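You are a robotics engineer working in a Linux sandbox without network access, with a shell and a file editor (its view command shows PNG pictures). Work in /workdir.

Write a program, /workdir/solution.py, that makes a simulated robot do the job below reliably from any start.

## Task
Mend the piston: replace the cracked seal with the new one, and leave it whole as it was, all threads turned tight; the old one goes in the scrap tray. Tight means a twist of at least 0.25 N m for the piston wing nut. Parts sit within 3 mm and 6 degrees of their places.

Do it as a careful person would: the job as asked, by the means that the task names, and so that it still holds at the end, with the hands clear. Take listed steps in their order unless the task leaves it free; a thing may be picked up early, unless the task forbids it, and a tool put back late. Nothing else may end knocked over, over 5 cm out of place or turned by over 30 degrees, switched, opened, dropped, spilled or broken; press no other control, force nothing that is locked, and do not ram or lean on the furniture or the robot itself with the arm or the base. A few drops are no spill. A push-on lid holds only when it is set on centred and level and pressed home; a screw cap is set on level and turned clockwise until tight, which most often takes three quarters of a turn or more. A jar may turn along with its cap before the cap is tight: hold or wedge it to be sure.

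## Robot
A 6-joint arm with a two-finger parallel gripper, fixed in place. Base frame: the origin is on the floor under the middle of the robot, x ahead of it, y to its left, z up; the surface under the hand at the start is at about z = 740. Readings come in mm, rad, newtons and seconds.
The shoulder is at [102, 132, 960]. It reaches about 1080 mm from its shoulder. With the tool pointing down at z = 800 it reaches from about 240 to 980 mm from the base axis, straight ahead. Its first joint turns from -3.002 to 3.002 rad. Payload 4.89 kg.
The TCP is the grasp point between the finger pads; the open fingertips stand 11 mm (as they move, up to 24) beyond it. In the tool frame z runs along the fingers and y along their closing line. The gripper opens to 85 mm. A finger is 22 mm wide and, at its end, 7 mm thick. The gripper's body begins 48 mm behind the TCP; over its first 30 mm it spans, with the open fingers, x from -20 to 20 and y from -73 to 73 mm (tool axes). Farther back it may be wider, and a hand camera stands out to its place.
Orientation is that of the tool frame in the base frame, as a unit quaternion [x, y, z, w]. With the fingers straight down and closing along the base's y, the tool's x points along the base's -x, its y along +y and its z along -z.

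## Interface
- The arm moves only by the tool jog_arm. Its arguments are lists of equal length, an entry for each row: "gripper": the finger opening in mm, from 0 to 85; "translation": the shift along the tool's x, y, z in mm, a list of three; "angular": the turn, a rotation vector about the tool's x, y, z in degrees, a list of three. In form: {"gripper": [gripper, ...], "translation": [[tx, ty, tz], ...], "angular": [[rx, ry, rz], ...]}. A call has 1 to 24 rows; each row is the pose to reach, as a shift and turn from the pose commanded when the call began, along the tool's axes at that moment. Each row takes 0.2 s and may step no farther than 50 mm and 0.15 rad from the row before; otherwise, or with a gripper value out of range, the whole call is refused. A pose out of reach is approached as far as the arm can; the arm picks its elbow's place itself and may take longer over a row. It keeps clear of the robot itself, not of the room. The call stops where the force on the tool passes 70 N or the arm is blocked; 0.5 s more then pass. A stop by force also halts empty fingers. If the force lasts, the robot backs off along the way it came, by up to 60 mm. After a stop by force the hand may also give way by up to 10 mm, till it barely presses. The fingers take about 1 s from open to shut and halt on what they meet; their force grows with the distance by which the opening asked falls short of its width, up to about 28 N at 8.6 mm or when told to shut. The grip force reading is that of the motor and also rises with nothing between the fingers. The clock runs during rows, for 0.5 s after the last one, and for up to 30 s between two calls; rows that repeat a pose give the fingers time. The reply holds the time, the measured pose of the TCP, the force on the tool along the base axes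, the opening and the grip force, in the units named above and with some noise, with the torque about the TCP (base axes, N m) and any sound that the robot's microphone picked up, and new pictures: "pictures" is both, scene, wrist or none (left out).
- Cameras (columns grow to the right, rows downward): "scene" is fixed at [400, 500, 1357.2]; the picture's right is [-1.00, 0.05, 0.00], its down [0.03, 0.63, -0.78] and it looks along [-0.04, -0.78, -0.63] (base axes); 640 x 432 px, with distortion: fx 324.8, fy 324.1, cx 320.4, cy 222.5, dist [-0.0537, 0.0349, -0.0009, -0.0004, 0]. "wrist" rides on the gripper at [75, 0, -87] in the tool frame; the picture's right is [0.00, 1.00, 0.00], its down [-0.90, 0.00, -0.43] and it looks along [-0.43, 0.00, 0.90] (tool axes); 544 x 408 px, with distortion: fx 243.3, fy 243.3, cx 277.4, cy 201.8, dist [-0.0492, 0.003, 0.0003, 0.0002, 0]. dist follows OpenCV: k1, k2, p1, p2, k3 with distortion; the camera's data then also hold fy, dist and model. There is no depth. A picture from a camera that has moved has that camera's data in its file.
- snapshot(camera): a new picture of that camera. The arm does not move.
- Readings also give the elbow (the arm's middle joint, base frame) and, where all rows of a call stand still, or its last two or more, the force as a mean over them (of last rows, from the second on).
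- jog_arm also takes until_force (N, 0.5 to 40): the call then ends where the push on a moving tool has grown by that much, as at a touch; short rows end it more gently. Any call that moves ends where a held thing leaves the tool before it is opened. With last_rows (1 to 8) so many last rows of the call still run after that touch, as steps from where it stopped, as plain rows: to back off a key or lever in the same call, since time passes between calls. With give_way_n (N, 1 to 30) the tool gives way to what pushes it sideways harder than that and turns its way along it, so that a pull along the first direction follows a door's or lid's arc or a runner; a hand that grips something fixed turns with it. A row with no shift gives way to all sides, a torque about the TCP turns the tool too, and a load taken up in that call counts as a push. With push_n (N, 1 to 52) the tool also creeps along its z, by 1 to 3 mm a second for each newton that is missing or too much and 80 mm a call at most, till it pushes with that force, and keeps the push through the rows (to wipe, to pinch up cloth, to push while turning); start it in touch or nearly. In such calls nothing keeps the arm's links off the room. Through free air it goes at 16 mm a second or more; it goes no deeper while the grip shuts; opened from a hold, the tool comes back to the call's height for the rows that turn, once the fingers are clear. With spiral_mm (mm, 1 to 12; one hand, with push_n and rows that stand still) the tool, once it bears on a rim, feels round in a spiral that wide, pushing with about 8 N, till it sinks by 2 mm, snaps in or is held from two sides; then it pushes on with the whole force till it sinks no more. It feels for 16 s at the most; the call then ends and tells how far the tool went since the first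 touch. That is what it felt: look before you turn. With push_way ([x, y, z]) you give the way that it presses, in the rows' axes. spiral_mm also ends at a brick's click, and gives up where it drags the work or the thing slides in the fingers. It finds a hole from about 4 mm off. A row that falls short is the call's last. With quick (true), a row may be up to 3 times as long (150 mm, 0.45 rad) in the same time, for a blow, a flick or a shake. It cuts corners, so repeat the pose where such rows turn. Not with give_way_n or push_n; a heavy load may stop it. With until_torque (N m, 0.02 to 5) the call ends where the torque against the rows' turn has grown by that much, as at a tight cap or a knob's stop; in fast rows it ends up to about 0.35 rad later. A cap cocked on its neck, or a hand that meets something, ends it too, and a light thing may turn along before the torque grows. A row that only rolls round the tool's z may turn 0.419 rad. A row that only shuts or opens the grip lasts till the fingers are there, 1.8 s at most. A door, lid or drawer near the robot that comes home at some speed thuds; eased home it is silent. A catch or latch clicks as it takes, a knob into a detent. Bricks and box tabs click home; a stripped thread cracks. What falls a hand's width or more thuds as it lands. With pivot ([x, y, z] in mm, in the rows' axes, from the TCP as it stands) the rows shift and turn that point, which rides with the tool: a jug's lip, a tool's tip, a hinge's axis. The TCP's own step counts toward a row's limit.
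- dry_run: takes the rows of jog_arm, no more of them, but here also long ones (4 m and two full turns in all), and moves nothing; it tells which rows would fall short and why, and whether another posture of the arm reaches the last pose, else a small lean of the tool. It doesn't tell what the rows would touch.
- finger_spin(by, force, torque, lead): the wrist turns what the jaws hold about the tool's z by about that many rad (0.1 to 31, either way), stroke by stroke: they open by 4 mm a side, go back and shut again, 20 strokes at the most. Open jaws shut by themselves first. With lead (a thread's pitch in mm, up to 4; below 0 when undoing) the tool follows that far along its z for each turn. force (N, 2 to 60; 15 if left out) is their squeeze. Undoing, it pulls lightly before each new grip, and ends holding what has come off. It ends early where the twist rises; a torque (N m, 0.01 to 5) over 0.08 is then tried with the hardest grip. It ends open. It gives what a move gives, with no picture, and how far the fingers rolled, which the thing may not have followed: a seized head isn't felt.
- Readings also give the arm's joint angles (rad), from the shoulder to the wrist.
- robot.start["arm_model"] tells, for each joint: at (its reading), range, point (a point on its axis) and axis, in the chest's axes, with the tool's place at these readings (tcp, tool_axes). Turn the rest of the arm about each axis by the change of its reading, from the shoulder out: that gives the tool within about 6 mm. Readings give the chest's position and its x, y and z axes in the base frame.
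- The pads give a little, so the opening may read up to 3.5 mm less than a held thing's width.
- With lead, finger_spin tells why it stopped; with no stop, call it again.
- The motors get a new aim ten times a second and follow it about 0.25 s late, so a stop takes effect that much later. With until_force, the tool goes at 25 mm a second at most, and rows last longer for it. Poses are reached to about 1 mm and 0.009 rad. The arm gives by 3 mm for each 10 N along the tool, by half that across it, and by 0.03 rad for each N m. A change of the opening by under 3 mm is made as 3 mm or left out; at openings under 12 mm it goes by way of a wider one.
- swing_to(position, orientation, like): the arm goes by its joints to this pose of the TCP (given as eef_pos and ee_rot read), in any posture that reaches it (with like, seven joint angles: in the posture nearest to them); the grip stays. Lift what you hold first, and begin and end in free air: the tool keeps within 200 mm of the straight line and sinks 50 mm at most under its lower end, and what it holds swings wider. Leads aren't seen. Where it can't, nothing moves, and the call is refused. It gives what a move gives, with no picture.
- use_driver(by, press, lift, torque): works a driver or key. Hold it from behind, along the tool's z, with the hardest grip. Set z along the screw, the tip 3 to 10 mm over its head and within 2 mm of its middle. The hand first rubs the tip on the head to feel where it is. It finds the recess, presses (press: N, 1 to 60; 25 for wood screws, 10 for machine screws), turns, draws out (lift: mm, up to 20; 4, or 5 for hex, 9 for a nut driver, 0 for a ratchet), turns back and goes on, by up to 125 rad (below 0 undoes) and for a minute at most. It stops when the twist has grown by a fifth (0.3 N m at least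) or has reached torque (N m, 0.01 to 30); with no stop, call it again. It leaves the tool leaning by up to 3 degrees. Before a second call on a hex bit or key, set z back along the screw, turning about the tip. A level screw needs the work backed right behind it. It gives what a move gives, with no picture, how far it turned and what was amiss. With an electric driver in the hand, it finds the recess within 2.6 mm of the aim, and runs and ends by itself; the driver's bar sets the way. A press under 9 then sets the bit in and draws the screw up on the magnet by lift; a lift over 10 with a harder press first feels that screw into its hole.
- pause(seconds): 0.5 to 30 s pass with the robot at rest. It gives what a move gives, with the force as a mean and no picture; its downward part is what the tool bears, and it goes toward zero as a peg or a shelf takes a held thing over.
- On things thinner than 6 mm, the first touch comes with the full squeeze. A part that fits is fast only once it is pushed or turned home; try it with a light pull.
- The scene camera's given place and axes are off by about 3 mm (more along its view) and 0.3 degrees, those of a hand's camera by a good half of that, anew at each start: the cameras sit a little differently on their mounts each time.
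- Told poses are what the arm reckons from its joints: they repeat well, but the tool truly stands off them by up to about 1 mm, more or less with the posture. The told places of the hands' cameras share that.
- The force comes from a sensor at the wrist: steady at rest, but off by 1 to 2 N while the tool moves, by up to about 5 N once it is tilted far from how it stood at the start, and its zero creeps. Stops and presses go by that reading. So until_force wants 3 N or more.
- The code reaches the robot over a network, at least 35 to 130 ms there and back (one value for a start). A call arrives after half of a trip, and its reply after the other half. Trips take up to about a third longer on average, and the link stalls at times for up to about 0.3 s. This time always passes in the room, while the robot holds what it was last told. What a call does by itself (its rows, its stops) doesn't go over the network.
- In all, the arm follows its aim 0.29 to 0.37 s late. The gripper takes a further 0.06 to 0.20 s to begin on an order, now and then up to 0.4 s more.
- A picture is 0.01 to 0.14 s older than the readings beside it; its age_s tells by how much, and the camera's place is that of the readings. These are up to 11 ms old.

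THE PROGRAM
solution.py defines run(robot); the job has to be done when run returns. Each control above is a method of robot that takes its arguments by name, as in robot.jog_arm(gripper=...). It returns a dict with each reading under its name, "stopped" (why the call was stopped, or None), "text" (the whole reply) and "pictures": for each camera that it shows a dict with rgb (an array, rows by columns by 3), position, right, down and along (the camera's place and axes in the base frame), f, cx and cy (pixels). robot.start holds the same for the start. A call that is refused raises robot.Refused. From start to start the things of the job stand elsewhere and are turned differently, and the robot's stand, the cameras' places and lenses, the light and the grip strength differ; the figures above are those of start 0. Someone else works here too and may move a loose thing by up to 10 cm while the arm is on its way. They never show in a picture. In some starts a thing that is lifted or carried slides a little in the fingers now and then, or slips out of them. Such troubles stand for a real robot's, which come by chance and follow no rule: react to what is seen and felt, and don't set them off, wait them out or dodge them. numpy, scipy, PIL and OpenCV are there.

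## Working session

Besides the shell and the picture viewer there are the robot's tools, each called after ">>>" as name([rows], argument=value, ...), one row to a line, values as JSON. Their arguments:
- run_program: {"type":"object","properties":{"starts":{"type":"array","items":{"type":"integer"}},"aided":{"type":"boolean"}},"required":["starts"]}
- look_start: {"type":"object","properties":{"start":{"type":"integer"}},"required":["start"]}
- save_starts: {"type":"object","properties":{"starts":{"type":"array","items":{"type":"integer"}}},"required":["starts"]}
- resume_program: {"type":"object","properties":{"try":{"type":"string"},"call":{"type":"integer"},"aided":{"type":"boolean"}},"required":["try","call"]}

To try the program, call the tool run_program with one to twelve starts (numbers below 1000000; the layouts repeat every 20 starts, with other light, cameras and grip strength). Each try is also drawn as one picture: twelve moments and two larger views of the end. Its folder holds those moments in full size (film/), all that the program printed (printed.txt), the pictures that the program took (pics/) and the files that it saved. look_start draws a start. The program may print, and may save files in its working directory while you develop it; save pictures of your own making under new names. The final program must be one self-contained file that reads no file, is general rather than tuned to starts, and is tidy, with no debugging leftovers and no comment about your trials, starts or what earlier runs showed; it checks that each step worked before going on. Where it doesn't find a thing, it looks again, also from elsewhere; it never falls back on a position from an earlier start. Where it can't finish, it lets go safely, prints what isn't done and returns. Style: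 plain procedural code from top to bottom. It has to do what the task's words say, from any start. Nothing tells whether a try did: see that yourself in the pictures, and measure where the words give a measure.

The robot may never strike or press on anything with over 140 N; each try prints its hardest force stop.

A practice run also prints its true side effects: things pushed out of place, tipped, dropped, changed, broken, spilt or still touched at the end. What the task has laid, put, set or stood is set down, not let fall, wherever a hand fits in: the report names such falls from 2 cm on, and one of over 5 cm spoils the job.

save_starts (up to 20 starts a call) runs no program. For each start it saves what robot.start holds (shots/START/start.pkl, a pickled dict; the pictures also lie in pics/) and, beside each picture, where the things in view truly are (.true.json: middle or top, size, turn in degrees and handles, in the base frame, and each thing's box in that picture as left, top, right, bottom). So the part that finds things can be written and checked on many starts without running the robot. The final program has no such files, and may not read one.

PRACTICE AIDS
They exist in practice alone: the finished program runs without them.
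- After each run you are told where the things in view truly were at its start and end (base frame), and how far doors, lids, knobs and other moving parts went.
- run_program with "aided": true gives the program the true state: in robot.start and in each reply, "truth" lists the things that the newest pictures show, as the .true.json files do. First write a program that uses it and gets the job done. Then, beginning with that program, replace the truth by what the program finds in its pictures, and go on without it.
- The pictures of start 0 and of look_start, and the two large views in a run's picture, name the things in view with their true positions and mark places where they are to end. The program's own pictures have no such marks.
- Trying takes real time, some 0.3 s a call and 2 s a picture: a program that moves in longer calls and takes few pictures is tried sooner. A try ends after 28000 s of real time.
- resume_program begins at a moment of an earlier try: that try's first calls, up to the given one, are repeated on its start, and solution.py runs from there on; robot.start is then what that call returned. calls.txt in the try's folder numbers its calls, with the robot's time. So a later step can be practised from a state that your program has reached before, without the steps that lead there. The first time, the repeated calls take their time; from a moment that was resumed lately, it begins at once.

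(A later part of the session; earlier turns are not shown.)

```bash
cd /workdir; sed -n 1,420p dev/prog.py
```

```text
"""Mend the piston: strip it down to the cracked seal, scrap that, and build it up again with the new one.

Lengths are in mm and angles in rad. Heights count from the table. The hand's yaw is the direction
in which its camera stands out; its tilt leans it over to that side.
"""
import itertools
from types import SimpleNamespace

import cv2
import numpy as np
from scipy.optimize import least_squares, minimize
from scipy.spatial.transform import Rotation

ROUGH_TABLE = 740.0
ROD_TOP = 138.0
PITCH = 1.75
TIGHT = 0.55  # N m, well over the 0.25 asked for
TRAY_HALF, TRAY_WALL, TRAY_FLOOR, TRAY_RIM = (55.0, 50.0), 3.5, 4.0, 26.0
OVER_ROD, OVERVIEW = 185.0, 335.0  # heights of the hand
CELL = 3.0  # of the table's map
SQUEEZE = 14.0  # how far under a part's width the fingers are sent
TRIES = 14  # for each step
REACH = 805.0  # from the shoulder to the wrist's first joint
LEAST_TILT, MOST_TILT = -1.05, 0.7  # with which the hand stays clear of the table
TILTS = (0.0, 0.2, 0.35, 0.5, MOST_TILT)

# rings: the round edges (radius, height), the top face's first. body: hollow cylinders (inner, outer, bottom, top).
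# bore: the height at which the bore begins. face: the height at which fingertips bear beside the rod.
SHAPES = {
    'wing nut': dict(width=24, height=23, bore=0, face=11, colour='brass', body=[(6, 12, 0, 12)],
                     rings=[(12, 12), (11.8, 0), (6.1, 11.5), (6.1, 1)]),
    'follower': dict(width=42, height=10, bore=0, face=10, colour='brass', body=[(6, 21, 0, 10)],
                     rings=[(21, 10), (20.8, 0), (6.2, 9.5), (6.2, 1)]),
    'spacer': dict(width=46, height=24, bore=0, face=24, colour='steel', body=[(6, 23, 0, 23)],
                   rings=[(21.3, 24), (23, 22), (23, 0), (6.2, 24), (6.2, 0)]),
    'seal': dict(width=56, height=14, bore=10, face=14, colour='tan', body=[(6, 27, 10, 14), (24, 27.5, 0, 11)],
                 rings=[(26.7, 14), (28, 0), (24.8, 0), (23.5, 10), (6.2, 14), (6.5, 10)])}
STACK = [('wing nut', 127), ('follower', 117), ('seal', 103), ('spacer', 89), ('seal', 75)]  # with the height of the foot
HEAD_RINGS = [(21, 127), (21, 117), (5.4, 138.5), (12.1, 139), (26.8, 116.6), (28, 103)]
HEAD_BODY = [(6, 12, 127, 139), (0, 21, 116, 127), (0, 27, 103, 117)]
WING_PROFILE = [(10, 12), (16, 23), (22, 23), (24, 16), (19, 7), (12, 4)]

# A tone is log(R/G), log(G/B) and log(G). A colour is one or more boxes of tones, counted from the table's own.
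USUAL_WOOD = np.array([0.22, 0.31, 4.55])
COLOURS = {
    'wood': [[(-0.08, 0.08), (-0.08, 0.16), (-1.6, 0.45)]],
    'any wood': [[(-0.16, 0.15), (-0.16, 0.2), (-1.6, 0.6)]],
    'tan': [[(0.08, 0.28), (0.14, 0.42), (-0.8, 1.0)], [(-0.15, 0.28), (0.09, 0.36), (0.36, 1.1)]],
    'brass': [[(-0.3, 0.36), (0.38, 3.0), (-2.0, 2.0)]],
    'steel': [[(-0.4, -0.12), (-0.5, -0.16), (-0.5, 2.0)]],
    'black': [[(-0.3, -0.04), (-0.4, -0.1), (-2.2, -0.1)]],
    'orange': [[(0.3, 2.0), (-0.2, 1.2), (-2.0, 1.0)], [(0.1, 2.0), (-0.3, 0.08), (-0.5, 1.0)]],
    'green': [[(-2.0, -0.32), (-0.3, 0.6), (-2.0, 0.5)]],
    'white': [[(-0.4, -0.08), (-0.5, -0.05), (0.35, 2.0)]]}


class Mishap(Exception):
    """A step went wrong, and may be tried again."""


class GiveUp(Exception):
    """The job can't be finished."""


# ---------------------------------------------------------------- geometry

def wrap(angle, period=2 * np.pi):
    return (angle + period / 2) % period - period / 2


def heading(angle):
    return np.array([np.cos(angle), np.sin(angle)])


def bearing(vector):
    return np.arctan2(vector[1], vector[0])


def level_axes(yaw):
    return Rotation.from_rotvec([0, 0, yaw]).as_matrix()


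def hand_axes(yaw, tilt=0.0):
    return level_axes(yaw) * [1, -1, -1] @ Rotation.from_rotvec([0, -tilt, 0]).as_matrix()


def middle_yaw(xy):
    """The hand's yaw over xy with the wrist in the middle of its range; the camera is then on the robot's side."""
    return bearing(xy) + np.pi - 0.27


def tip_length(opening):
    """How far the fingertips stand beyond the TCP."""
    return float(np.interp(opening, [0, 24, 42, 56, 70, 85], [24, 23.6, 21.9, 19.4, 15.8, 10.7]))


def make_grid(centre, half, cell):
    steps = np.arange(-half, half + cell / 2, cell)
    return np.stack(np.meshgrid(centre[0] + steps, centre[1] + steps, indexing='ij'), -1)


def at_height(xy, z):
    return np.concatenate([xy, np.full(np.shape(xy)[:-1] + (1,), float(z))], -1)


def distance(points, point):
    return np.linalg.norm(points - point, axis=-1)


# ---------------------------------------------------------------- moving the arm

def read_pose(reply):
    return np.array(reply['eef_pos'], float), Rotation.from_quat(reply['ee_rot']).as_matrix()


def send(job, rows, **options):
    """Run rows of (position, axes, opening), given in the base frame, and notice if a held part is lost."""
    origin, axes = job.aim
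    reply = job.reply = job.robot.jog_arm(
        gripper=[float(row[2]) for row in rows],
        translation=[((row[0] - origin) @ axes).tolist() for row in rows],
        angular=[Rotation.from_matrix(axes.T @ row[1]).as_rotvec(degrees=True).tolist() for row in rows],
        pictures='none', **options)
    goal, goal_axes, job.opening = rows[-1]
    job.pos, job.axes = read_pose(reply)

    # Rows count from the pose last commanded, which becomes the measured one when a call ends early.
    twist = Rotation.from_matrix(goal_axes.T @ job.axes).as_rotvec()
    unloaded = np.linalg.norm(reply['contact_force']) < 2.5
    fell_short = np.linalg.norm(twist) > 0.05 or distance(job.pos, goal) > (3 if unloaded else 12)
    job.arrived = not (reply['stopped'] or fell_short)
    if not job.arrived or 'push_n' in options:
        job.aim = job.pos, job.axes
    else:
        share = 0.25 if unloaded else 0
        job.aim = goal + share * (job.pos - goal), goal_axes @ Rotation.from_rotvec(share * twist).as_matrix()

    if job.held and (reply['width'] < job.opening + 2 or 'left the tool' in (reply['stopped'] or '')):
        part, job.held = job.held, None
        part.where, part.xy = 'lost', job.pos[:2]
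        raise Mishap(f'the {part.name} slipped out of the fingers')
    return reply


def hand_angles(job):
    axes = job.aim[1]
    rough = middle_yaw(job.pos) - job.reply['joint angles'][-1]
    return rough + wrap(np.arctan2(axes[0, 1], -axes[1, 1]) - rough), np.arctan2(-axes[2, 0], -axes[2, 2])


def move(job, xy, height, yaw=None, tilt=None, step=45.0, rest=0, **options):
    """Go in a straight line, by steps of this length, and stand still for rest rows at the end."""
    start = np.array([*job.aim[0], *hand_angles(job)])
    goal = np.array([*xy, job.table + height, start[3] if yaw is None else yaw, start[4] if tilt is None else tilt])
    askew = Rotation.from_matrix(hand_axes(*start[3:]).T @ job.aim[1]).as_rotvec()
    turn = distance(goal[3:], start[3:]) + distance(askew, 0)
    count, rows = int(max(distance(goal[:3], start[:3]) / step, turn / 0.14)) + 1, []
    for left in list(np.linspace(1, 0, count + 1)[1:]) + [0] * rest:
        pose = goal + left * (start - goal)
        rows.append((pose[:3], hand_axes(*pose[3:]) @ Rotation.from_rotvec(left * askew).as_matrix(), job.opening))
    while True:
        size = 24 if len(rows) <= 24 else 20
        reply, rows = send(job, rows[:size], **options), rows[size:]
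        if not (rows and job.arrived):
            return reply


def hand_height(job):
    return job.pos[2] - job.table


def rise(job, height, step=45.0):
    if hand_height(job) < height - 2:
        move(job, job.aim[0][:2], height, step=step)


def travel(job, xy, height, yaw, tilt=0.0):
    """Go up, across with the hand upright, and gently down, over whatever stands on the table."""
    leaning = abs(hand_angles(job)[1]) > 0.1
    by_piston = distance(np.linspace(job.pos[:2], xy, 20), job.piston).min() < 135
    cruise = max(height, OVER_ROD if by_piston or leaning or tilt else 90)
    rise(job, cruise)
    if leaning:
        move(job, job.aim[0][:2], hand_height(job), tilt=0.0)
    reply = move(job, xy, cruise, yaw, 0.0)
    if not reply['stopped'] and distance(job.pos[:2], xy) < 30:
        if tilt:
            reply = move(job, xy, cruise, yaw, tilt)
        if height < cruise and not reply['stopped']:
            reply = move(job, xy, height, yaw, tilt, until_force=10)
    if reply['stopped'] or distance(job.pos, [*xy, job.table + height]) > 5:
        raise Mishap('the hand did not get where it should')


def drag(job, shift, force):
    """Move the hand along the table while it presses down."""
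    move(job, job.pos[:2] + shift, hand_height(job), step=1.5, push_n=force, push_way=list(-job.aim[1][2]))


def within_reach(job, xy, height):
    """The place nearest to xy that the upright hand gets to at this height."""
    farthest = 100 + np.sqrt(REACH ** 2 - (job.table + height + 242 - job.shoulder[2]) ** 2)
    away = xy - job.shoulder[:2]
    return job.shoulder[:2] + away * np.clip(distance(away, 0), 330, farthest) / distance(away, 0)


def set_opening(job, opening):
    return send(job, [(*job.aim, opening)] * 3)['width']


def roll_rows(job, angle, pos, opening, step=0.39):
    """Rows that go to pos and turn the hand about its own axis, clockwise from above for angles over 0."""
    return [(pos, job.aim[1] @ level_axes(turn), opening) for turn in np.linspace(0, angle, int(abs(angle) / step) + 2)]


# ---------------------------------------------------------------- pictures

def make_view(picture, hand=None, shift=(0, 0, 0)):
    rgb = cv2.GaussianBlur(np.asarray(picture['rgb'], np.float32), (0, 0), 0.7)
    logs = np.log(rgb + 4)
    return SimpleNamespace(
        rgb=rgb, light=cv2.GaussianBlur(rgb, (0, 0), 5) + 12, hand=hand,
        tones=np.dstack([logs[..., 0] - logs[..., 1], logs[..., 1] - logs[..., 2], logs[..., 1]]),
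        position=np.array(picture['position'], float) + shift,
        axes=np.array([picture['right'], picture['down'], picture['along']], float).T,
        focal=np.array([picture['f'], picture.get('fy', picture['f'])]),
        centre=np.array([picture['cx'], picture['cy']]), dist=picture.get('dist', [0] * 5))


def look(job):
    hand = SimpleNamespace(pos=job.pos, axes=job.axes, opening=job.reply['width'], holding=job.held is not None)
    return make_view(job.robot.snapshot(camera='wrist')['pictures']['wrist'], hand, job.axes @ job.camera_error)


def project(view, points):
    local = (points - view.position) @ view.axes
    x, y = np.moveaxis(np.clip(local[..., :2] / np.maximum(local[..., 2:], 1), -1.6, 1.6), -1, 0)
    k1, k2, p1, p2, k3 = view.dist
    r = x * x + y * y
    gain = 1 + r * (k1 + r * (k2 + r * k3))
    bent = [x * gain + 2 * p1 * x * y + p2 * (r + 2 * x * x), y * gain + p1 * (r + 2 * y * y) + 2 * p2 * x * y]
    return np.stack(bent, -1) * view.focal + view.centre


def sample(image, pixels):
    return cv2.remap(image, pixels.astype(np.float32), None, cv2.INTER_LINEAR, borderMode=cv2.BORDER_REPLICATE)


def in_sight(view, points):
    """Which points lie in the picture, and not behind the hand or what it holds."""
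    pixels, hand = project(view, points), view.hand
    seen = ((pixels > 2) & (pixels < np.array(view.rgb.shape[1::-1]) - 3)).all(-1)
    if hand is None:
        return seen
    eye, rays = (view.position - hand.pos) @ hand.axes, (points - view.position) @ hand.axes
    rays = rays / np.maximum(-rays[..., :1], 1e-3)
    front, back = eye + rays * (eye[0] - (32 if hand.holding else 12)), eye + rays * (eye[0] + 12)
    between = (abs(back[..., 1]) < hand.opening / 2 - 1) & (front[..., 2] > -35) & (not hand.holding)
    return seen & ((front[..., 2] > tip_length(hand.opening) + 4) | between)


def behind_piston(job, view, points):
    rays, hidden = view.position - points, False
    for height, radius in ((20, 25), (50, 14), (80, 30), (100, 31), (120, 29), (140, 14)):
        crossing = points + rays * (job.table + height - points[..., 2:]) / rays[..., 2:]
        hidden = hidden | (distance(crossing[..., :2], job.piston) < radius)
    return hidden


def colour_at(job, view, points, *colours):
    """How well a grid of points shows any of these colours, from 0 to 1."""
    tones = sample(view.tones, project(view, points)) - job.wood
    boxes = [np.array(box) for colour in colours for box in COLOURS[colour]]
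    inside = [(np.minimum(tones - box[:, 0], box[:, 1] - tones) / [0.06, 0.08, 0.2]).min(-1) for box in boxes]
    return np.clip(np.max(inside, 0) + 0.5, 0, 1)


def colour_plan(job, views, grid, height, *colours):
    """The colours on a level plane, as a mean over the views, and where any view sees that plane."""
    points = at_height(grid, job.table + height)
    seen = [in_sight(view, points) & ~behind_piston(job, view, points) for view in views]
    total = sum(mask * colour_at(job, view, points, *colours) for mask, view in zip(seen, views))
    return total / np.maximum(np.sum(seen, 0), 1), np.any(seen, 0)


def ring_mean(image, cell, inner, outer):
    radius = distance(make_grid((0, 0), cell * np.ceil(outer / cell), cell), 0)
    kernel = (radius >= inner) & (radius <= outer)
    return cv2.filter2D(image.astype(np.float32), -1, kernel / kernel.sum())


def ring_share(plan, cell, inner, outer):
    colour, seen = plan
    return ring_mean(colour, cell, inner, outer) / np.maximum(ring_mean(seen, cell, inner, outer), 0.6)


def peaks(score, grid, least, apart):
    """The best few places of a score map."""
    score, places = score.copy(), []
    while len(places) < 5 and score.max() > least:
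        places.append(grid[np.unravel_index(score.argmax(), score.shape)])
        score[distance(grid, places[-1]) < apart] = least
    return places


# An outline is an array of points along edges, and a second one with each point a small step further along.

def circle(radius, height):
    turns = np.linspace(0, 2 * np.pi, int(16 + radius), endpoint=False) + np.array([[0], [0.02]])
    return at_height(radius * np.moveaxis(heading(turns), 0, -1), height)


def line(start, end, count):
    return np.array(start) + np.subtract(end, start) * (np.arange(count)[:, None] + [[[0.5]], [[0.6]]]) / max(count, 1)


def unhidden(lines, body, eye):
    """Join lines to an outline, leaving out what the body hides from eye."""
    outline = np.concatenate(lines, 1)
    sight = outline[0] + (eye - outline[0]) / distance(outline[0], eye)[:, None] * np.arange(1, 60, 1.5)[:, None, None]
    radius, height = distance(sight[..., :2], 0), sight[..., 2]
    inside = [(inner + 0.5 < radius) & (radius < outer - 0.5) & (bottom + 0.5 < height) & (height < top - 0.5)
              for inner, outer, bottom, top in body]
    return outline[:, ~np.any(inside, (0, 1))]


def wing_edges(eye):
    edges = []
    for side, face in itertools.product((1, -1), (2, -2)):
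        corners = np.array([(side * radius, face, height) for radius, height in WING_PROFILE])
        for start, end in zip(corners, corners[1:]):
            if (eye - start)[1] * face > 0 or (eye - start) @ np.cross(end - start, [0, side, 0]) > 0:
                edges.append(line(start, end, 3))
    return edges


def part_outlines(part, eye, up):
    """A part's edges as seen from eye, and plain lines on those of its faces that look up. All in its own axes."""
    (inner, outer, bottom, top), foot = part.body[0], part.body[-1][2]
    edges = [circle(*ring) for ring in part.rings]
    aside = distance(eye[:2], 0)
    if aside > outer:
        for turn in bearing(eye) + np.arccos(outer / aside) * np.array([1, -1]):
            flank = outer * heading(turn)
            edges.append(line([*flank, foot], [*flank, top], int((top - foot) / 2.5 * aside / distance(eye, 0))))
    wall = circle(outer, (top + foot) / 2)
    plain = [wall[:, wall[0, :, :2] @ up[:2] > 0.6 * outer]]
    if abs(up[2]) > 0.5:
        plain.append(circle((inner + outer) / 2, top if up[2] > 0 else bottom))
    plain = np.concatenate(plain, 1)
    if part.name == 'wing nut':
        edges, plain = edges + wing_edges(eye), plain[:, abs(plain[0, :, 1]) > 3.5]
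        if abs(up[1]) > 0.5:
            faces = [line((side * 15, 2 * up[1], 9), (side * 20.5, 2 * up[1], 20), 8) for side in (1, -1)]
            plain = np.concatenate([plain] + faces, 1)
    return unhidden(edges, part.body, eye), plain


def edge_strength(view, outline, gap):
    """How much brightness and tint change across each point of an outline, over gap pixels to either side."""
    pixels, ahead = project(view, outline)
    across = (ahead - pixels)[..., ::-1] * [1, -1]
    across *= gap / np.maximum(np.linalg.norm(across, axis=-1, keepdims=True), 1e-9)
    change = (sample(view.rgb, pixels + across) - sample(view.rgb, pixels - across)) / sample(view.light, pixels)
    return (change.mean(-1) ** 2 + 12 * change.var(-1)) ** 0.25


def fit_outline(sights, origin, frame, refine, freedom):
    """Find the shift and turn with which outlines lie on edges and plain lines do not.

    A sight is a view, an outline and a plain line. Each freedom (x, y, z along the frame's axes; rx, ry, rz about
    them) gives the span and the step of its search. So many of the best trials are then refined.
    """
    index = [['x', 'y', 'z', 'rx', 'ry', 'rz'].index(name) for name in freedom]
    spans, steps = np.array(list(freedom.values()), float).T

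    def poses(trials):
        full = np.zeros((len(trials), 6))
        full[:, index] = trials
        return origin + full[:, :3] @ frame.T, frame @ Rotation.from_rotvec(full[:, 3:]).as_matrix()

    def quality(trials, gap):
        (places, turns), total = poses(trials), 0
        for view, outline, plain in sights:
            both = np.concatenate([outline, plain], 1)[:, None] @ turns.transpose(0, 2, 1) + places[:, None]
            strength = edge_strength(view, both, gap)
            total = total + strength[:, :outline.shape[1]].mean(1) - strength[:, outline.shape[1]:].mean(1)
        return total / len(sights)

    trials = np.array(list(itertools.product(*map(np.arange, -spans, spans + steps / 2, steps))))
    rough = np.concatenate([quality(batch, 1.6 if refine else 2.4)
                            for batch in np.array_split(trials, len(trials) // 1000 + 1)])
    best, score = trials[rough.argmax()], -np.inf if refine else rough.max()
    for first in trials[np.argsort(-rough)[:refine]]:
        result = minimize(lambda trial: -quality([trial], 1.0)[0], first, method='Nelder-Mead',
                          bounds=list(zip(-spans - steps, spans + steps)),
                          options=dict(initial_simplex=[first, *(first + np.diag(steps / 2))], xatol=0.02, fatol=0.001))
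        if -result.fun > score:
            best, score = result.x, -result.fun
    places, turns = poses([best])
    return SimpleNamespace(place=places[0], turn=turns[0], quality=score, **dict(zip(freedom, best)))


def fit_part(job, views, part, origin, axes=np.eye(3), frame=np.eye(3), refine=3, **freedom):
    """Fit a part with its foot near origin and about these axes in the frame. Tells how well its colour shows, too."""
    own = frame @ axes
    sights = [(view, *[lines @ axes.T for lines in part_outlines(part, (view.position - origin) @ own, own[2])])
              for view in views]
    fit = fit_outline(sights, origin, frame, refine, freedom)
    fit.axes = fit.turn @ axes
    fit.colour = np.mean([colour_at(job, view, plain @ fit.turn.T + fit.place, part.colour).mean()
                          for view, _, plain in sights])
    fit.found = fit.quality > 0.15 and fit.colour > 0.35
    return fit


def any_spin(part):
    return dict(rz=(np.pi / 2, 0.1)) if part.name == 'wing nut' else {}
```

```bash
cd /workdir; sed -n 420,800p dev/prog.py
```

```text
def note_pose(part, where, foot, axes=np.eye(3)):
    part.where, part.foot, part.axes = where, np.array(foot, float), axes
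    part.xy = part.foot[:2] + axes[:2, 2] * part.height / 2


# ---------------------------------------------------------------- finding the piston

def piston_places(job, views, centre, half):
    """Places with a brass and tan head above a green stand, amid bare wood."""
    cell = 4.0
    grid, score = make_grid(centre, half, cell), 0
    for view in views:
        def share(height, inner, outer, *colours):
            points = at_height(grid, job.table + height)
            return ring_mean(colour_at(job, view, points, *colours) * in_sight(view, points), cell, inner, outer)

        stand = np.minimum(share(20, 0, 30, 'green') / 0.4, 1) * np.maximum(1 - 5 * share(20, 60, 100, 'green'), 0)
        head = share(116, 0, 24, 'brass', 'tan') * np.minimum(share(126, 0, 18, 'brass') / 0.5, 1)
        score = score + stand * head * share(0, 50, 100, 'any wood') ** 2
    return peaks(score * (abs(distance(grid, 0) - 630) < 330), grid, 0.08, 60)


def fit_piston(job, view, span):
    origin = at_height(job.piston, job.table)
    outline = unhidden([circle(*ring) for ring in HEAD_RINGS], HEAD_BODY, view.position - origin)
    return fit_outline([(view, outline, circle(16.5, 127))], origin, np.eye(3), 3,
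                       dict(x=(span, span / 8), y=(span, span / 8), z=(span, span / 2)))


def find_piston(job):
    """Pick likely places out of both cameras' pictures, and look at each from above."""
    for turn in (None, 0.0, -0.7, 0.7, -1.4, 1.4):
        if turn is not None:
            travel(job, 600 * heading(turn), OVERVIEW, middle_yaw(heading(turn)))
        views = [make_view(job.robot.snapshot(camera='scene')['pictures']['scene']), look(job)]
        for place in piston_places(job, views, (0, 0), 1000):
            travel(job, within_reach(job, place, OVERVIEW), OVERVIEW, middle_yaw(place))
            view = look(job)
            for job.piston in piston_places(job, [view], place, 160)[:1]:
                fit = fit_piston(job, view, 16)
                if fit.quality > 0.1:
                    job.piston = fit.place[:2]
                    return
    raise GiveUp('the piston was not found')


def measure_piston(job):
    """See the piston closely from four sides. That tells its axis, and how far the camera is off its told place."""
    for attempt in range(3):
        views, middle = [], middle_yaw(job.piston) + 0.4 * attempt
        for turn, aside in ((1.6, 0), (0, 0), (0, 70), (-1.6, 0)):
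            travel(job, job.piston - aside * heading(middle + turn), OVER_ROD, middle + turn)
            views.append(look(job))
        places = [fit_piston(job, view, 8).place for view in views]

        def misses(guess):
            rows = []
            for view, place in zip(views, places):
                miss = place + view.hand.axes[:, :2] @ guess[3:] - guess[:3]
                ray = (place - view.position) / distance(place, view.position)
                rows.append(miss - 0.9 * (miss @ ray) * ray)  # a picture tells little along its line of sight
            return np.concatenate(rows)

        result = least_squares(misses, [*np.mean(places, 0), 0, 0], loss='soft_l1', f_scale=0.3)
        job.piston = result.x[:2]
        if abs(result.fun).max() < 0.7:
            job.table, job.camera_error = result.x[2], np.append(result.x[3:], 0)
            return
    raise GiveUp('the piston could not be measured')


def feel_top(job, lowest, highest, yaw, force):
    """Press on the stack with the fingertips astride the rod. Returns the height at which they bear, or 0."""
    move(job, job.piston, hand_height(job), yaw)
    set_opening(job, 18)
    start, tip = hand_height(job), tip_length(18)
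    reply = move(job, job.piston, highest + tip + 7, step=12, until_force=force)
    if not reply['stopped']:
        reply = move(job, job.piston, lowest + tip - 5 - force / 3, step=1.5, rest=2, until_force=force)
    top = hand_height(job) - tip if reply['stopped'] else 0.0
    rise(job, start)
    return top


def measure_height(job, nut):
    """The nut's top as felt settles the table's height and the camera's last error."""
    if not find_on_rod(job, nut, nut.seat + 2):
        raise GiveUp('the wing nut was not found')
    job.table += nut.foot[2] - nut.seat
    job.camera_error[2] -= nut.foot[2] - nut.seat
    nut.foot[2] = nut.seat


def find_on_rod(job, part, highest=ROD_TOP):
    """Look for a part on the rod, between its seat and highest, and feel how high it sits."""
    span = (highest - part.seat) / 2
    for turn in (0.0, 1.2, -1.2):
        yaw = middle_yaw(job.piston) + turn
        travel(job, job.piston - 35 * heading(yaw), OVER_ROD + 15, yaw)
        origin = at_height(job.piston, job.table + part.seat + span)
        fit = fit_part(job, [look(job)], part, origin, x=(1, 1), y=(1, 1), z=(span + 1, 1.5), **any_spin(part))
        if fit.found:
            yaw = nut_yaw(job, bearing(fit.axes[:, 0]), 0)
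            level = feel_top(job, part.seat + part.face - 2, highest + part.face, yaw, 5) - part.face
            if level > part.seat - 7:
                note_pose(part, 'rod', at_height(job.piston, level), fit.axes)
                return True
    return False


# ---------------------------------------------------------------- finding things on the table

def find_tray(job, views):
    grid = make_grid(job.piston, 360, 1.5)
    orange = (colour_plan(job, views, grid, TRAY_RIM - 2, 'orange')[0] > 0.5).astype(np.uint8)
    orange = cv2.morphologyEx(orange, cv2.MORPH_CLOSE, np.ones((5, 5), np.uint8))
    orange = cv2.morphologyEx(orange, cv2.MORPH_OPEN, np.ones((2, 2), np.uint8))
    for contour in cv2.findContours(orange, cv2.RETR_EXTERNAL, cv2.CHAIN_APPROX_SIMPLE)[0]:
        centre, size, angle = cv2.minAreaRect(grid[contour[:, 0, 1], contour[:, 0, 0]].astype(np.float32))
        if 90 < min(size) and max(size) < 128 and cv2.contourArea(contour) * 1.5 ** 2 > 0.6 * np.prod(size):
            yaw = np.radians(angle + 90 * (size[0] < size[1]))
            job.tray = SimpleNamespace(xy=np.array(centre), axes=level_axes(yaw)[:2, :2])
            return True
    return False


def outside_tray(job, xy):
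    """How far places lie outside the tray; under 0 within it."""
    return (abs((xy - job.tray.xy) @ job.tray.axes) - TRAY_HALF).max(-1)


def in_tray(job, xy):
    return outside_tray(job, xy) < -8


def floor_at(job, xy):
    return TRAY_FLOOR if in_tray(job, xy) else 0.0


def other_loose_parts(job, part):
    return [other for other in job.parts if other.where == 'table' and other is not part]


def likely_places(job, views, part):
    """Patches on the table of this part's colour and size, the nearest to where it was first."""
    radius = max(part.width / 2, 20)
    own = colour_plan(job, views, job.grid, 15, part.colour)
    score = job.tabletop * (distance(job.grid, job.piston) > 28) * (ring_share(own, CELL, 0, radius) - 2 * ring_share(own, CELL, radius + 8, radius + 17))
    for other in other_loose_parts(job, part):
        if other.colour == part.colour:
            score[distance(job.grid, other.xy) < other.width / 2 + 8] = 0
    return sorted(peaks(score, job.grid, 0.1, radius + 12), key=lambda place: distance(place, part.xy))


def resting_axes(part, lean):
    """Ways in which a loose part may lie with its axis at this angle from upright."""
    if part.name == 'wing nut':  # its wings stay about level
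        turns = itertools.product(np.arange(24) * np.pi / 12, [lean], np.pi / 2 + np.array([-0.35, 0, 0.35]))
    else:
        turns = [(way, lean, 0) for way in np.linspace(0, 2 * np.pi, int(20 * np.sin(lean)) + 1, endpoint=False)]
    return Rotation.from_euler('ZYZ', list(turns)).as_matrix()


def corners(part):
    """The outermost points of a part, in its own axes."""
    wings = [[(side * radius, 0, height) for radius, height in WING_PROFILE] for side in (1, -1)]
    return np.vstack([circle(*ring)[0] for ring in part.rings] + (wings if part.name == 'wing nut' else []))


def fit_any_pose(job, views, part, xy):
    """The pose of a loose part whose middle is near xy: flat either way up, on its side, or leaning on something."""
    points, floor = corners(part), job.table + floor_at(job, xy)

    def rated_fit(origin, axes, **search):
        fit = fit_part(job, views, part, origin, axes, **search)
        fit.gap = fit.place[2] + (points @ fit.axes[2]).min() - floor
        as_left = fit.axes[:2, 2] @ part.axes[:2, 2]  # the two ends of a part on its side may look alike
        fit.merit = fit.quality + 0.3 * min(fit.colour, 0.6) + 0.02 * min(fit.gap + 2, 0) + 0.06 * as_left
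        return fit

    def best(fits, count):
        return sorted(fits, key=lambda fit: -fit.merit)[:count]

    fits = []
    for lean in np.arange(5 if part.name == 'follower' else 9) * np.pi / 8:  # the follower is alike either way up
        fits += best([rated_fit(at_height(xy - axes[:2, 2] * part.height / 2, floor - (points @ axes[2]).min()), axes,
                                refine=0, x=(7.5, 2.5), y=(7.5, 2.5)) for axes in resting_axes(part, lean)], 2)
    freedom = dict(x=(0, 3), y=(0, 3), z=(0, 3), rx=(0, 0.25), ry=(0, 0.25), rz=(0, 0.25))
    for keep in (4, 2, 1):
        fits = best([rated_fit(fit.place, fit.axes, refine=1, **freedom) for fit in fits], keep)
    return fits[0]


def see_on_table(job, part, span):
    """Look whether a part lies as noted, and note its place more exactly."""
    spin = any_spin(part) if part.axes[2, 2] > 0.99 else {}
    fit = fit_part(job, [look(job)], part, part.foot + [0, 0, job.table], part.axes, x=(span, 1.5), y=(span, 1.5), **spin)
    note_pose(part, 'table' if fit.found else 'lost', fit.place - [0, 0, job.table], fit.axes)
    return fit.found


def look_round(job, centre, height, turns):
    """Views of a place with the wrist at these turns from the middle of its range."""
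    views, xy = [], within_reach(job, centre, height)
    for turn in turns:
        travel(job, xy, height, middle_yaw(xy) + np.clip(wrap(turn), -2.9, 2.9))
        views.append(look(job))
    return views


def survey(job):
    """Map the table round the piston: bare wood, the tray and the leaflet. Returns the views."""
    for shift in (0, -100, 100):
        views = look_round(job, job.piston + shift * heading(middle_yaw(job.piston) + np.pi / 2), OVERVIEW, (0, 1.9, -1.9))
        near = at_height(make_grid(job.piston, 150, 5), job.table)
        job.wood = np.median(np.vstack([sample(view.tones, project(view, near))[in_sight(view, near)]
                                        for view in views]), 0)
        if find_tray(job, views):
            break
    else:
        raise GiveUp('the scrap tray was not found')
    job.grid = make_grid(job.piston, 360, CELL)
    wood = np.max([colour_plan(job, [view], job.grid, 0, 'wood')[0] for view in views], 0)
    job.bare = ring_mean(wood, CELL, 0, 7) > 0.6
    known = job.bare | (distance(job.grid, job.tray.xy) < 70) | (distance(job.grid, job.piston) < 70)
    job.tabletop = ring_mean(ring_mean(known, CELL, 0, 45) > 0.01, CELL, 0, 48) > 0.99
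    white = ring_mean(colour_plan(job, views, job.grid, 0, 'white')[0], CELL, 0, 12)
    job.leaflet = job.grid[::5, ::5][((white > 0.5) & ~job.tabletop)[::5, ::5]]
    return views


def locate(job, part, xy, least=0.36):
    """Look at a place from three sides, and note the part's pose if it lies there."""
    away = bearing(xy - job.piston) - middle_yaw(xy) if distance(xy, job.piston) < 130 else 0.0
    views = look_round(job, xy, OVER_ROD, away + np.array([-1.4, 0, 1.4]))
    fits = [fit_any_pose(job, views, part, place) for place in likely_places(job, views, part) if distance(place, xy) < 60]
    fit = max(fits, key=lambda fit: fit.merit, default=None)
    if fit is None or fit.merit < least:
        return False
    note_pose(part, 'table', fit.place - [0, 0, job.table + (fit.gap if fit.gap < 4 else 0)], fit.axes)
    if fit.gap < 4 and fit.axes[2, 2] > 0.98:
        note_pose(part, 'table', at_height(part.xy, floor_at(job, part.xy)), level_axes(bearing(fit.axes[:, 0])))
    return True


def find_on_table(job, part):
    """Look for a loose part all round the piston and where it was, at first only for a clear match; then further off."""
    for least in (0.44, 0.36):
        if any(locate(job, part, place, least) for place in likely_places(job, survey(job), part) + [part.xy]):
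            return True
    for way in np.arange(4) * np.pi / 2:
        views = look_round(job, job.piston + 170 * heading(way), OVERVIEW, [0])
        if any(locate(job, part, place) for place in likely_places(job, views, part)):
            return True
    return False


# ---------------------------------------------------------------- room for the hand

def box_points(low, high):
    return np.array(list(itertools.product(*[np.linspace(a, b, int((b - a) / 9) + 2) for a, b in zip(low, high)])))


def hand_points(opening):
    """Points all over the fingers, their links, the body and the camera, in the tool's axes."""
    inner = opening / 2
    side = np.vstack([
        box_points((-11, inner, 0), (11, inner + 8, tip_length(opening))), box_points((-11, inner, -18), (11, inner + 14, 0)),
        box_points((-19, inner, -48), (19, inner + 30, -18)), box_points((-20, 0, -85), (20, 73, -48))])
    return np.vstack([side, side * [1, -1, 1], *[circle(40, z)[0, ::2] for z in (-82, -105, -130)],
                      box_points((-58, -20, -122), (-40, 20, -80)), box_points((40, -16, -110), (96, 16, -80))])


def wrist_joints(job, pos, axes):
    """Points along the wrist, from the hand to the forearm's end."""
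    last = pos - np.outer([150, 195, 242], axes[:, 2])
    across = np.append(heading(bearing(last[2] - job.shoulder) + np.pi / 2), 0)
    inward = np.cross(across, axes[:, 2])
    first = last[2] + 100 * inward / distance(inward, 0)
    return np.vstack([last, first, first - 127 * across])


def clearance(points, columns):
    points = points[:, None]
    return np.maximum(distance(points[..., :2], columns[:, :2]) - columns[:, 2], points[..., 2] - columns[:, 3]).min()


def tray_clearance(job, points, xy):
    """How well points keep above the tray's rim, or on the same side of its wall as xy."""
    outside = outside_tray(job, points[:, :2])
    return np.maximum(outside if outside_tray(job, xy) > 0 else -outside - TRAY_WALL, points[:, 2] - TRAY_RIM).min()


def obstacles(job, part):
    """Everything but this part and the tray, as upright columns: x, y, radius, height."""
    stacked = [other.seat + other.height for other in job.parts if other.where == 'rod' and other is not part]
    stack = (28, max(stacked)) if stacked else (23, 85)
    columns = [(*job.piston, *column) for column in ((6, ROD_TOP), stack, (36, 34), (50, 8))]
    columns += [(*other.xy, max(other.width / 2, 24), other.height) for other in other_loose_parts(job, part)]
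    return np.array(columns + [(*xy, 8, 200) for xy in job.leaflet])


def make_plan(job, columns, pos, yaw, tilt, opening):
    """A pose of the hand, with the room that it leaves the hand and the wrist, and a score for choosing among poses."""
    axes = hand_axes(yaw, tilt)
    points, wrist = hand_points(opening) @ axes.T + pos, wrist_joints(job, pos, axes)
    stretch = distance(wrist[3] + [0, 0, job.table], job.shoulder)
    close = columns[distance(columns[:, :2], pos[:2]) < max(200, distance(job.piston, pos[:2]) + 1)]
    room = min(clearance(points, close), tray_clearance(job, points, pos[:2] + 15 * axes[:2, 2]),
               clearance(wrist, columns) - 55, wrist[:, 2].min() - 75, REACH - stretch, stretch - 230, 20)
    score = 3 * min(room, 8) + 0.3 * room - 2 * abs(yaw - middle_yaw(pos))
    return SimpleNamespace(xy=pos[:2], height=pos[2], yaw=yaw, tilt=tilt, room=room, score=score)


def wrist_yaws(xy, yaws=None):
    """These yaws, or else many, as the wrist takes them over xy."""
    middle = middle_yaw(xy)
    return middle + (np.linspace(-2.8, 2.8, 29) if yaws is None else np.clip(wrap(yaws - middle), -2.9, 2.9))


def make_grip(point, width, yaws, up, final=False, squeeze=40, tilts=TILTS):
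    """up is the direction in the part that the hand should turn upright. Only in a final grip can it be delivered."""
    return SimpleNamespace(point=point, width=width, yaws=yaws, up=up, final=final, tilts=tilts,
                           squeeze=SQUEEZE if final else squeeze)


def grips(part):
    """The ways to take a loose part. The first can right it; the second only gets it out of a tight spot."""
    axis, vertical = part.axes[:, 2], np.array([0, 0, 1.0])
    middle, slant = part.foot + axis * part.body[0][3] / 2, distance(axis[:2], 0)
    if part.name == 'wing nut':
        along = bearing(part.axes[:, 0]) + np.array([0, np.pi])
        hub = make_grip(middle, part.width, along, vertical, final=axis[2] > 0.85)
        if abs(axis[2]) < 0.35:  # on its side, one wing lies too low: the fingers' edges take the hub below the wings
            return [make_grip(part.foot - axis * 6, part.width, along + np.pi / 2, axis, tilts=[0.0]), hub]
        tips = make_grip(part.foot + axis * 16, 48, along + np.pi / 2, axis, squeeze=6)
        return [hub, tips] if hub.final else [tips, hub]
    up = axis * (np.sign(axis[2]) if part.any_way_up else 1)
    if slant < 0.2:
        return [make_grip(middle, part.width, None, up, final=True)]
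    along, across = bearing(axis) + np.array([0, np.pi]), part.width * abs(axis[2]) + part.height * slant
    return [make_grip(middle, part.width, along, up),
            make_grip(middle + vertical * 0.3 * part.width * slant, across, along + np.pi / 2, vertical)]


def lean_of(up, yaw):
    """How far a direction leans to the camera's side. One that points down is righted by leaning the hand back."""
    return wrap(np.arctan2(heading(yaw) @ up[:2], up[2]) - 0.7) + 0.7


def pad_point(grip, bottom, tilt):
    """Where the grip's point lies in the tool's axes, with the fingers as deep as the part's bottom lets them."""
    high, sin, cos = max(grip.point[2] - bottom - 1.5, 1), np.sin(tilt), np.cos(tilt)
    inset = min(high / (sin + cos), 11) if tilt else 11  # from the pads' lower edge
    return np.array([11 - inset, 0, tip_length(grip.width) - min((high - inset * sin) / cos, 10)])


def grip_plan(job, part):
    """A pose for taking a loose part that leaves the hand room and hasn't just failed, or None."""
    columns, bottom = obstacles(job, part), part.foot[2] + (corners(part) @ part.axes[2]).min()
    for grip in grips(part):
        plans = []
        for tilt, yaw in itertools.product(grip.tilts, wrist_yaws(part.xy, grip.yaws)):
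            pos = grip.point - hand_axes(yaw, tilt) @ pad_point(grip, bottom, tilt)
            plan = make_plan(job, columns, pos, yaw, tilt, grip.width + 6)
            plan.grip, plan.level_tilt = grip, tilt - lean_of(grip.up, yaw)
            failures = sum(abs(wrap(old.yaw - yaw)) < 0.3 and old.tilt == tilt for old in part.failed)
            still_leaning = abs(plan.level_tilt - np.clip(plan.level_tilt, LEAST_TILT, MOST_TILT))
            plan.score -= 8 * (tilt > 0) + 10 * tilt + 40 * max(still_leaning - 0.5, 0) + 7 * failures ** 2
            if plan.room > 5 * failures - min(part.nudges, 3):
                plans.append(plan)
        if plans:
            return max(plans, key=lambda plan: plan.score)
    return None


def free_place(job, part):
    """A place on bare wood with room round it, near the piston and rather on the robot's side."""
    room = np.minimum(CELL * cv2.distanceTransform(job.bare.astype(np.uint8), cv2.DIST_L2, 5), outside_tray(job, job.grid))
    for x, y, radius, _ in obstacles(job, part):
```

```bash
cd /workdir; sed -n 800,1160p dev/prog.py
```

```text
    for x, y, radius, _ in obstacles(job, part):
        room = np.minimum(room, distance(job.grid, (x, y)) - radius)
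    apart, reach = distance(job.grid, job.piston), distance(job.grid, 0)
    score = np.minimum(room, 58) - 0.08 * apart - 0.06 * np.maximum(reach - distance(job.piston, 0), 0)
    score[(apart < 110) | (abs(reach - 610) > 270) | (room < part.width / 2 + 12)] = -99
    if score.max() == -99:
        raise GiveUp(f'there is no room to set the {part.name} down')
    return peaks(score, job.grid, -99, 1000)[0]


# ---------------------------------------------------------------- taking and setting down

def note_hold(job, part, ready=True, level_tilt=0.0):
    """Note how a part sits in the hand: whether it can be delivered so, and at which tilt of the hand it is level."""
    job.held, part.where, part.ready, part.level_tilt = part, 'hand', ready, level_tilt
    part.failed, part.nudges = [], 0
    part.held_foot = (part.foot + [0, 0, job.table] - job.pos) @ job.axes
    part.held_axes, part.hang = job.axes.T @ part.axes, part.held_foot[2]


def close_on(job, part, width, squeeze=SQUEEZE):
    if not max(width - 0.4 * squeeze, 6) < set_opening(job, max(width - squeeze, 0)) < width + 3:
        part.where = 'lost'
        set_opening(job, width + 12)
        raise Mishap(f'the fingers did not close on the {part.name}')


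def let_go(job, opening):
    job.held = None
    set_opening(job, opening)


def set_down(job, part, xy, spare=12):
    """Lower a part until it bears, as upright as the hand can hold it, and see how it has settled."""
    tilt, columns = np.clip(part.level_tilt, LEAST_TILT, MOST_TILT), obstacles(job, part)
    points = corners(part) @ part.held_axes.T + part.held_foot
    fingertips = [(x, 0, tip_length(job.reply['width'])) for x in (-11, 11)]
    height = floor_at(job, xy) - (np.vstack([points, fingertips]) @ hand_axes(0, tilt)[2]).min()
    middle, opening = part.held_foot + part.held_axes[:, 2] * part.height / 2, np.ptp(points[:, 1]) + spare
    plans = [make_plan(job, columns, at_height(xy - hand_axes(yaw, tilt)[:2] @ middle, height), yaw, tilt, opening)
             for yaw in wrist_yaws(xy)]
    plan = max(plans, key=lambda plan: plan.score)
    travel(job, plan.xy, height + 35, plan.yaw, tilt)
    if not move(job, plan.xy, height + 10, step=12, until_force=6)['stopped']:
        move(job, plan.xy, height - 12, step=2, rest=2, until_force=4)
    if not job.reply['stopped'] or hand_height(job) > height + 18:
        job.bare &= distance(job.grid, xy) > 30
        raise Mishap(f'the {part.name} did not come to rest where it should')
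    axes = job.axes @ part.held_axes
    if 0.9 < tilt - part.level_tilt < 1.7:  # drawn along the table, a part on its edge turns over between the fingers
        drag(job, -24 * heading(plan.yaw), 15)
    let_go(job, opening)
    foot = at_height(xy - axes[:2, 2] * part.height / 2, floor_at(job, xy) - (corners(part) @ axes[2]).min())
    note_pose(part, 'lost', foot, axes)
    rise(job, height + 50)
    if not (see_on_table(job, part, 9) if part.ready else locate(job, part, xy)):
        raise Mishap(f'the {part.name} does not lie where it was set down')


def park(job, part):
    for _ in range(3):
        xy = free_place(job, part)
        travel(job, xy, OVER_ROD, middle_yaw(xy))
        patch = make_grid(xy, 36, CELL)
        things, seen = colour_plan(job, [look(job)], patch, 8, 'tan', 'brass', 'steel', 'black', 'orange')
        if things.sum() < 0.05 * seen.sum():
            return set_down(job, part, xy)
        job.bare &= distance(job.grid, xy) > 30
    raise GiveUp(f'there is no clear place for the {part.name}')


def scrap(job, part):
    away = job.tray.xy - job.piston
    middle = middle_yaw(job.tray.xy)
    yaw = middle + np.clip(wrap(bearing(away) - middle), -2.7, 2.7)
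    travel(job, job.tray.xy - 70 * heading(yaw), OVER_ROD + 30, yaw)
    if not find_tray(job, [look(job)]):
        survey(job)
    set_down(job, part, job.tray.xy, spare=8)
    if not in_tray(job, part.xy):
        raise Mishap('the cracked seal is not in the tray')


def nudge(job, part):
    """Draw a part out of a spot where no grip fits, under the shut fingertips."""
    columns, top = obstacles(job, part), part.foot[2] + (corners(part) @ part.axes[2]).max()
    plans = [make_plan(job, columns, at_height(part.xy, top - 4) - hand_axes(yaw, tilt)[:, 2] * tip_length(0), yaw, tilt, 0)
             for tilt in TILTS for yaw in wrist_yaws(part.xy)]
    plan = max(plans, key=lambda plan: plan.score - 20 * plan.tilt)

    def room_along(way):
        path = [at_height(part.xy + length * heading(way), 0)[None] for length in (8, 16, 30)]
        return sum(min(clearance(point, columns), tray_clearance(job, point, part.xy)) for point in path)

    part.where, part.nudges = 'lost', part.nudges + 1
    set_opening(job, 0)
    travel(job, plan.xy, plan.height + 22, plan.yaw, plan.tilt)
    if move(job, plan.xy, plan.height - 14, step=1.5, until_force=3)['stopped']:
        drag(job, 26 * heading(max(np.arange(24) * np.pi / 12, key=room_along)), 4)
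    raise Mishap(f'the {part.name} lay in too tight a spot')


def pick_up(job, part):
    plan, seen_at = grip_plan(job, part) or nudge(job, part), part.xy
    grip, part.where = plan.grip, 'lost'
    ready = grip.final and not plan.tilt and abs(plan.level_tilt) < 0.1 and grip.up[2] > 0.98
    part.failed.append(plan)
    set_opening(job, grip.width + np.clip(plan.room + 5, 6, 12))
    travel(job, plan.xy, plan.height + 45, plan.yaw, plan.tilt)
    if ready and not see_on_table(job, part, 4.5):
        raise Mishap(f'the {part.name} is no longer where it was')
    move(job, plan.xy + part.xy - seen_at, plan.height, step=8, until_force=6)
    if hand_height(job) > plan.height + 5:
        part.where = 'lost'
        raise Mishap(f'the fingers met something on their way to the {part.name}')
    close_on(job, part, grip.width, grip.squeeze)
    note_hold(job, part, ready, 0.0 if ready else plan.level_tilt)
    rise(job, plan.height + 32, step=15)


def take_off(job, part):
    """Draw a part up off the rod."""
    set_opening(job, part.width + 14)
    travel(job, job.piston, OVER_ROD, middle_yaw(job.piston))
    if move(job, job.piston, part.foot[2] + 2 + tip_length(part.width), step=12, until_force=8)['stopped']:
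        part.where = 'lost'
        raise Mishap(f'the fingers met something on their way to the {part.name}')
    close_on(job, part, part.width)
    note_hold(job, part)
    move(job, job.piston, OVER_ROD, step=8)


def find_lost(job, part):
    """A part that was lost near the rod may be on it; else it lies on the table."""
    set_opening(job, 70)
    if distance(part.xy, job.piston) < 30 and find_on_rod(job, part):
        return
    if not (find_on_table(job, part) or find_on_rod(job, part)):
        raise GiveUp(f'the {part.name} was not found')


# ---------------------------------------------------------------- building up

def hold_over_rod(job, part, yaw):
    """See how the part sits in the fingers, and bring its bore over the rod. Returns the hand's place for that."""
    across = heading(yaw + np.pi / 2)
    travel(job, job.piston + 55 * across * np.copysign(1, (job.pos[:2] - job.piston) @ across), OVER_ROD, yaw)
    views, frame = [look(job)], job.axes * [1, -1, -1]
    freedom = dict(rz=(0.3, 0.15)) if part.name == 'wing nut' else dict(ry=(0.2, 0.1))
    fit = fit_part(job, views, part, job.pos - frame[:, 2] * part.hang, frame=frame, x=(6, 0.5), y=(1, 1), **freedom)
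    if not fit.found or abs(fit.x) > 2.5 or fit.axes[2, 2] < np.cos(0.1):
        park(job, part)
        raise Mishap(f'the {part.name} has shifted in the fingers')
    xy = job.piston - fit.x * heading(yaw)
    move(job, xy, OVER_ROD)
    move(job, xy, ROD_TOP - part.bore + part.hang + 5, step=12)
    return xy


def put_on(job, part):
    """Slide a part down the rod and press it home."""
    yaw, entry = middle_yaw(job.piston), ROD_TOP - part.bore + part.hang
    xy = hold_over_rod(job, part, yaw)
    if move(job, xy, entry - 12, step=2, rest=2, until_force=14)['stopped'] and hand_height(job) > entry - 8:
        send(job, [(*job.aim, job.opening)] * 2, push_n=14, spiral_mm=4)
        if hand_height(job) > entry - 8:
            rise(job, OVER_ROD, step=10)
            park(job, part)
            raise Mishap(f'the {part.name} did not go onto the rod')
    move(job, job.aim[0][:2], part.seat + part.hang - 4, step=5, rest=2, until_force=20)
    let_go(job, part.width + 14)
    part.where, part.xy = 'lost', job.piston
    top = part.seat + part.height
    move(job, job.piston, top + 45)
    for force in (20, 40):
        if abs(feel_top(job, top, top, yaw, force) - top) < 1.5:
            note_pose(part, 'rod', at_height(job.piston, part.seat))
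            return
    raise Mishap(f'the {part.name} does not sit on its seat')


# ---------------------------------------------------------------- the wing nut

def nut_yaw(job, wings, way):
    """The yaw that has the wings between the fingers and leaves the wrist half a turn: way is 1 to screw on, -1 off."""
    middle = middle_yaw(job.piston)
    return middle + np.clip(way * np.pi / 2 + wrap(wings - middle - way * np.pi / 2, np.pi), -2.9, 2.9)


def on_thread(job, pos):
    """Pull lightly on the gripped nut, whose grip rests at pos."""
    return send(job, [(pos + [0, 0, 5], job.aim[1], 10)] * 3)['contact_force'][2] < -4.5


def unscrew(job, nut):
    """Turn the nut by half turns until it comes away. One that only lies on the rod's end must not be turned."""
    yaw, level = nut_yaw(job, bearing(nut.axes[:, 0]), -1), nut.foot[2]
    nut.where, hang = 'lost', 1.5 + tip_length(nut.width)
    set_opening(job, 58)
    travel(job, job.piston, OVER_ROD, yaw)
    for stroke in range(20):
        move(job, job.piston, level + hang, yaw, step=15)
        turn = np.pi if stroke else 0.0
        level = min(level + PITCH * turn / (2 * np.pi), ROD_TOP)
        pos = at_height(job.piston, job.table + level + hang)
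        send(job, [(*job.aim, 10)] + roll_rows(job, -turn, pos, 10, 0.39 if stroke > 1 else 0.16), until_torque=1.5)
        if not on_thread(job, pos):
            note_pose(nut, 'rod', job.pos - [0, 0, job.table + hang], level_axes(hand_angles(job)[0]))
            note_hold(job, nut)
            move(job, job.piston, OVER_ROD, step=10)
            return
        send(job, [(pos, job.aim[1], 10)] + roll_rows(job, hand_angles(job)[0] - yaw, pos, 58))
    raise GiveUp('the wing nut does not come off')


def start_thread(job, nut, yaw):
    """Set the nut on the rod's end and give it its first half turn. Returns the hand's height after that."""
    xy = hold_over_rod(job, nut, yaw)
    off_centre = (xy - job.piston) @ heading(yaw)
    for _ in range(2):
        move(job, xy, ROD_TOP + nut.hang - 7, step=1.5, rest=2, until_force=4)
        level = job.pos[2] - PITCH / 2
        send(job, [(at_height(job.piston + off_centre * heading(turn), level - 1.5), hand_axes(turn), 10)
                   for turn in np.linspace(yaw, yaw - np.pi, 24)], until_torque=0.5)
        if on_thread(job, at_height(job.aim[0][:2], level)):
            job.held, nut.where, nut.xy = None, 'lost', job.piston
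            return level
        rise(job, ROD_TOP + nut.hang + 5)
        move(job, xy, ROD_TOP + nut.hang + 5, yaw)
    rise(job, OVER_ROD)
    park(job, nut)
    raise Mishap('the wing nut did not take the thread')


def screw_on(job, nut):
    """Run the nut down by half turns, then tighten it by small steps until the twist is well over what is asked."""
    yaw = nut_yaw(job, job.first_wings + 0.05, 1)
    level = start_thread(job, nut, yaw)
    for stroke in range(1, 18):
        pos = at_height(job.piston, level - min(stroke - 1, 11) * PITCH / 2)
        send(job, [(at_height(job.aim[0][:2], pos[2]), job.aim[1], opening) for opening in (10, 58)]
             + roll_rows(job, hand_angles(job)[0] - yaw, pos, 58))
        move(job, job.piston, pos[2] - job.table, yaw)
        rows = [(*job.aim, 10)] * 2 + roll_rows(job, np.pi, pos - [0, 0, PITCH / 2], 10, 0.39 if stroke < 11 else 0.16)
        if send(job, rows, until_torque=0.5)['stopped']:
            break
    for _ in range(20):
        twist = send(job, roll_rows(job, 0.04, job.aim[0], 10)[1:] * 4)['wrist_torque'][2]
        if twist > TIGHT:
            break
    set_opening(job, 58)
    if not (find_on_rod(job, nut) and twist > TIGHT and abs(nut.foot[2] - nut.seat) < 2):
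        raise Mishap('the wing nut is not down and tight')


# ---------------------------------------------------------------- the job

def bring(job, part, deliver):
    """Take a part from wherever it is and deliver it, starting afresh after a mishap."""
    for _ in range(TRIES):
        try:
            if part.where == 'lost':
                find_lost(job, part)
            if part.where == 'rod':
                (unscrew if part.name == 'wing nut' else take_off)(job, part)
            elif part.where == 'table':
                pick_up(job, part)
            if part.ready:
                return deliver(job, part)
            park(job, part)  # it had tumbled or lay in a tight spot, so it is first set down properly
        except Mishap as mishap:
            print(f'Trying again: {mishap}.')
            rise(job, OVER_ROD, step=15)
    raise GiveUp(f'the {part.name} could not be handled')


def make_part(name, seat, where, xy):
    part = SimpleNamespace(name=name, seat=seat, any_way_up=name == 'follower', failed=[], nudges=0, **SHAPES[name])
    note_pose(part, where, at_height(xy, seat))
    return part


def is_cracked(job, seal):
    """The cracked seal has gone dark; a sound one is tan."""
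    travel(job, job.piston, OVER_ROD, middle_yaw(job.piston))
    view, face = look(job), circle(17, seal.height) + at_height(job.piston, job.table + seal.seat)
    return colour_at(job, view, face, 'black', 'steel').mean() > colour_at(job, view, face, 'tan').mean()


def mend(job):
    find_piston(job)
    measure_piston(job)
    stack = [make_part(name, seat, 'rod', job.piston) for name, seat in STACK]
    nut, new_seal = stack[0], make_part('seal', 0, 'lost', job.piston)
    job.parts = stack + [new_seal]
    measure_height(job, nut)
    job.first_wings = bearing(nut.axes[:, 0])
    if not find_on_table(job, new_seal):
        raise GiveUp('the new seal was not found')

    parked = []
    for part in stack:
        if part.name == 'seal' and is_cracked(job, part):
            break
        bring(job, part, park)
        parked.append(part)
    else:
        raise GiveUp('neither seal looks cracked')
    old_seal, new_seal.seat = part, part.seat
    old_seal.colour, old_seal.any_way_up = 'black', True
    bring(job, old_seal, scrap)
    job.to_do.remove('scrap the cracked seal')

    bring(job, new_seal, put_on)
    job.to_do.remove('fit the new seal')
    for part in reversed(parked[1:]):
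        bring(job, part, put_on)
    job.to_do.remove('put the other parts back')
    bring(job, nut, screw_on)
    job.to_do.remove('tighten the wing nut')

    if not (find_on_table(job, old_seal) and in_tray(job, old_seal.xy)):
        job.to_do.append('scrap the cracked seal')
        bring(job, old_seal, scrap)
        job.to_do.clear()


def withdraw(job):
    """Set down what the hand still holds, and lift it clear."""
    try:
        if job.held:
            rise(job, OVER_ROD, step=10)
            park(job, job.held)
    except (Mishap, GiveUp) as trouble:
        print(f'While letting go: {trouble}.')
    if job.held:
        move(job, job.pos[:2], job.held.hang - 5, step=5, until_force=5)
    job.held = None
    set_opening(job, max(job.opening, min(job.reply['width'] + 12, 85)))
    rise(job, OVERVIEW - 60)


def run(robot):
    pos, axes = read_pose(robot.start)
    job = SimpleNamespace(
        robot=robot, reply=robot.start, pos=pos, axes=axes, aim=(pos, axes), opening=85.0, held=None,
        table=ROUGH_TABLE, wood=USUAL_WOOD, camera_error=np.zeros(3), piston=pos[:2], parts=[],
        shoulder=np.add(robot.start['chest position'], robot.start['arm_model']['point'][0]),
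        to_do=['scrap the cracked seal', 'fit the new seal', 'put the other parts back', 'tighten the wing nut'])
    try:
        mend(job)
    except (Mishap, GiveUp, robot.Refused) as trouble:
        print(f'Stopping: {trouble}. Not done: {", ".join(job.to_do)}.')
    else:
        print('The piston is mended.')
    withdraw(job)
```

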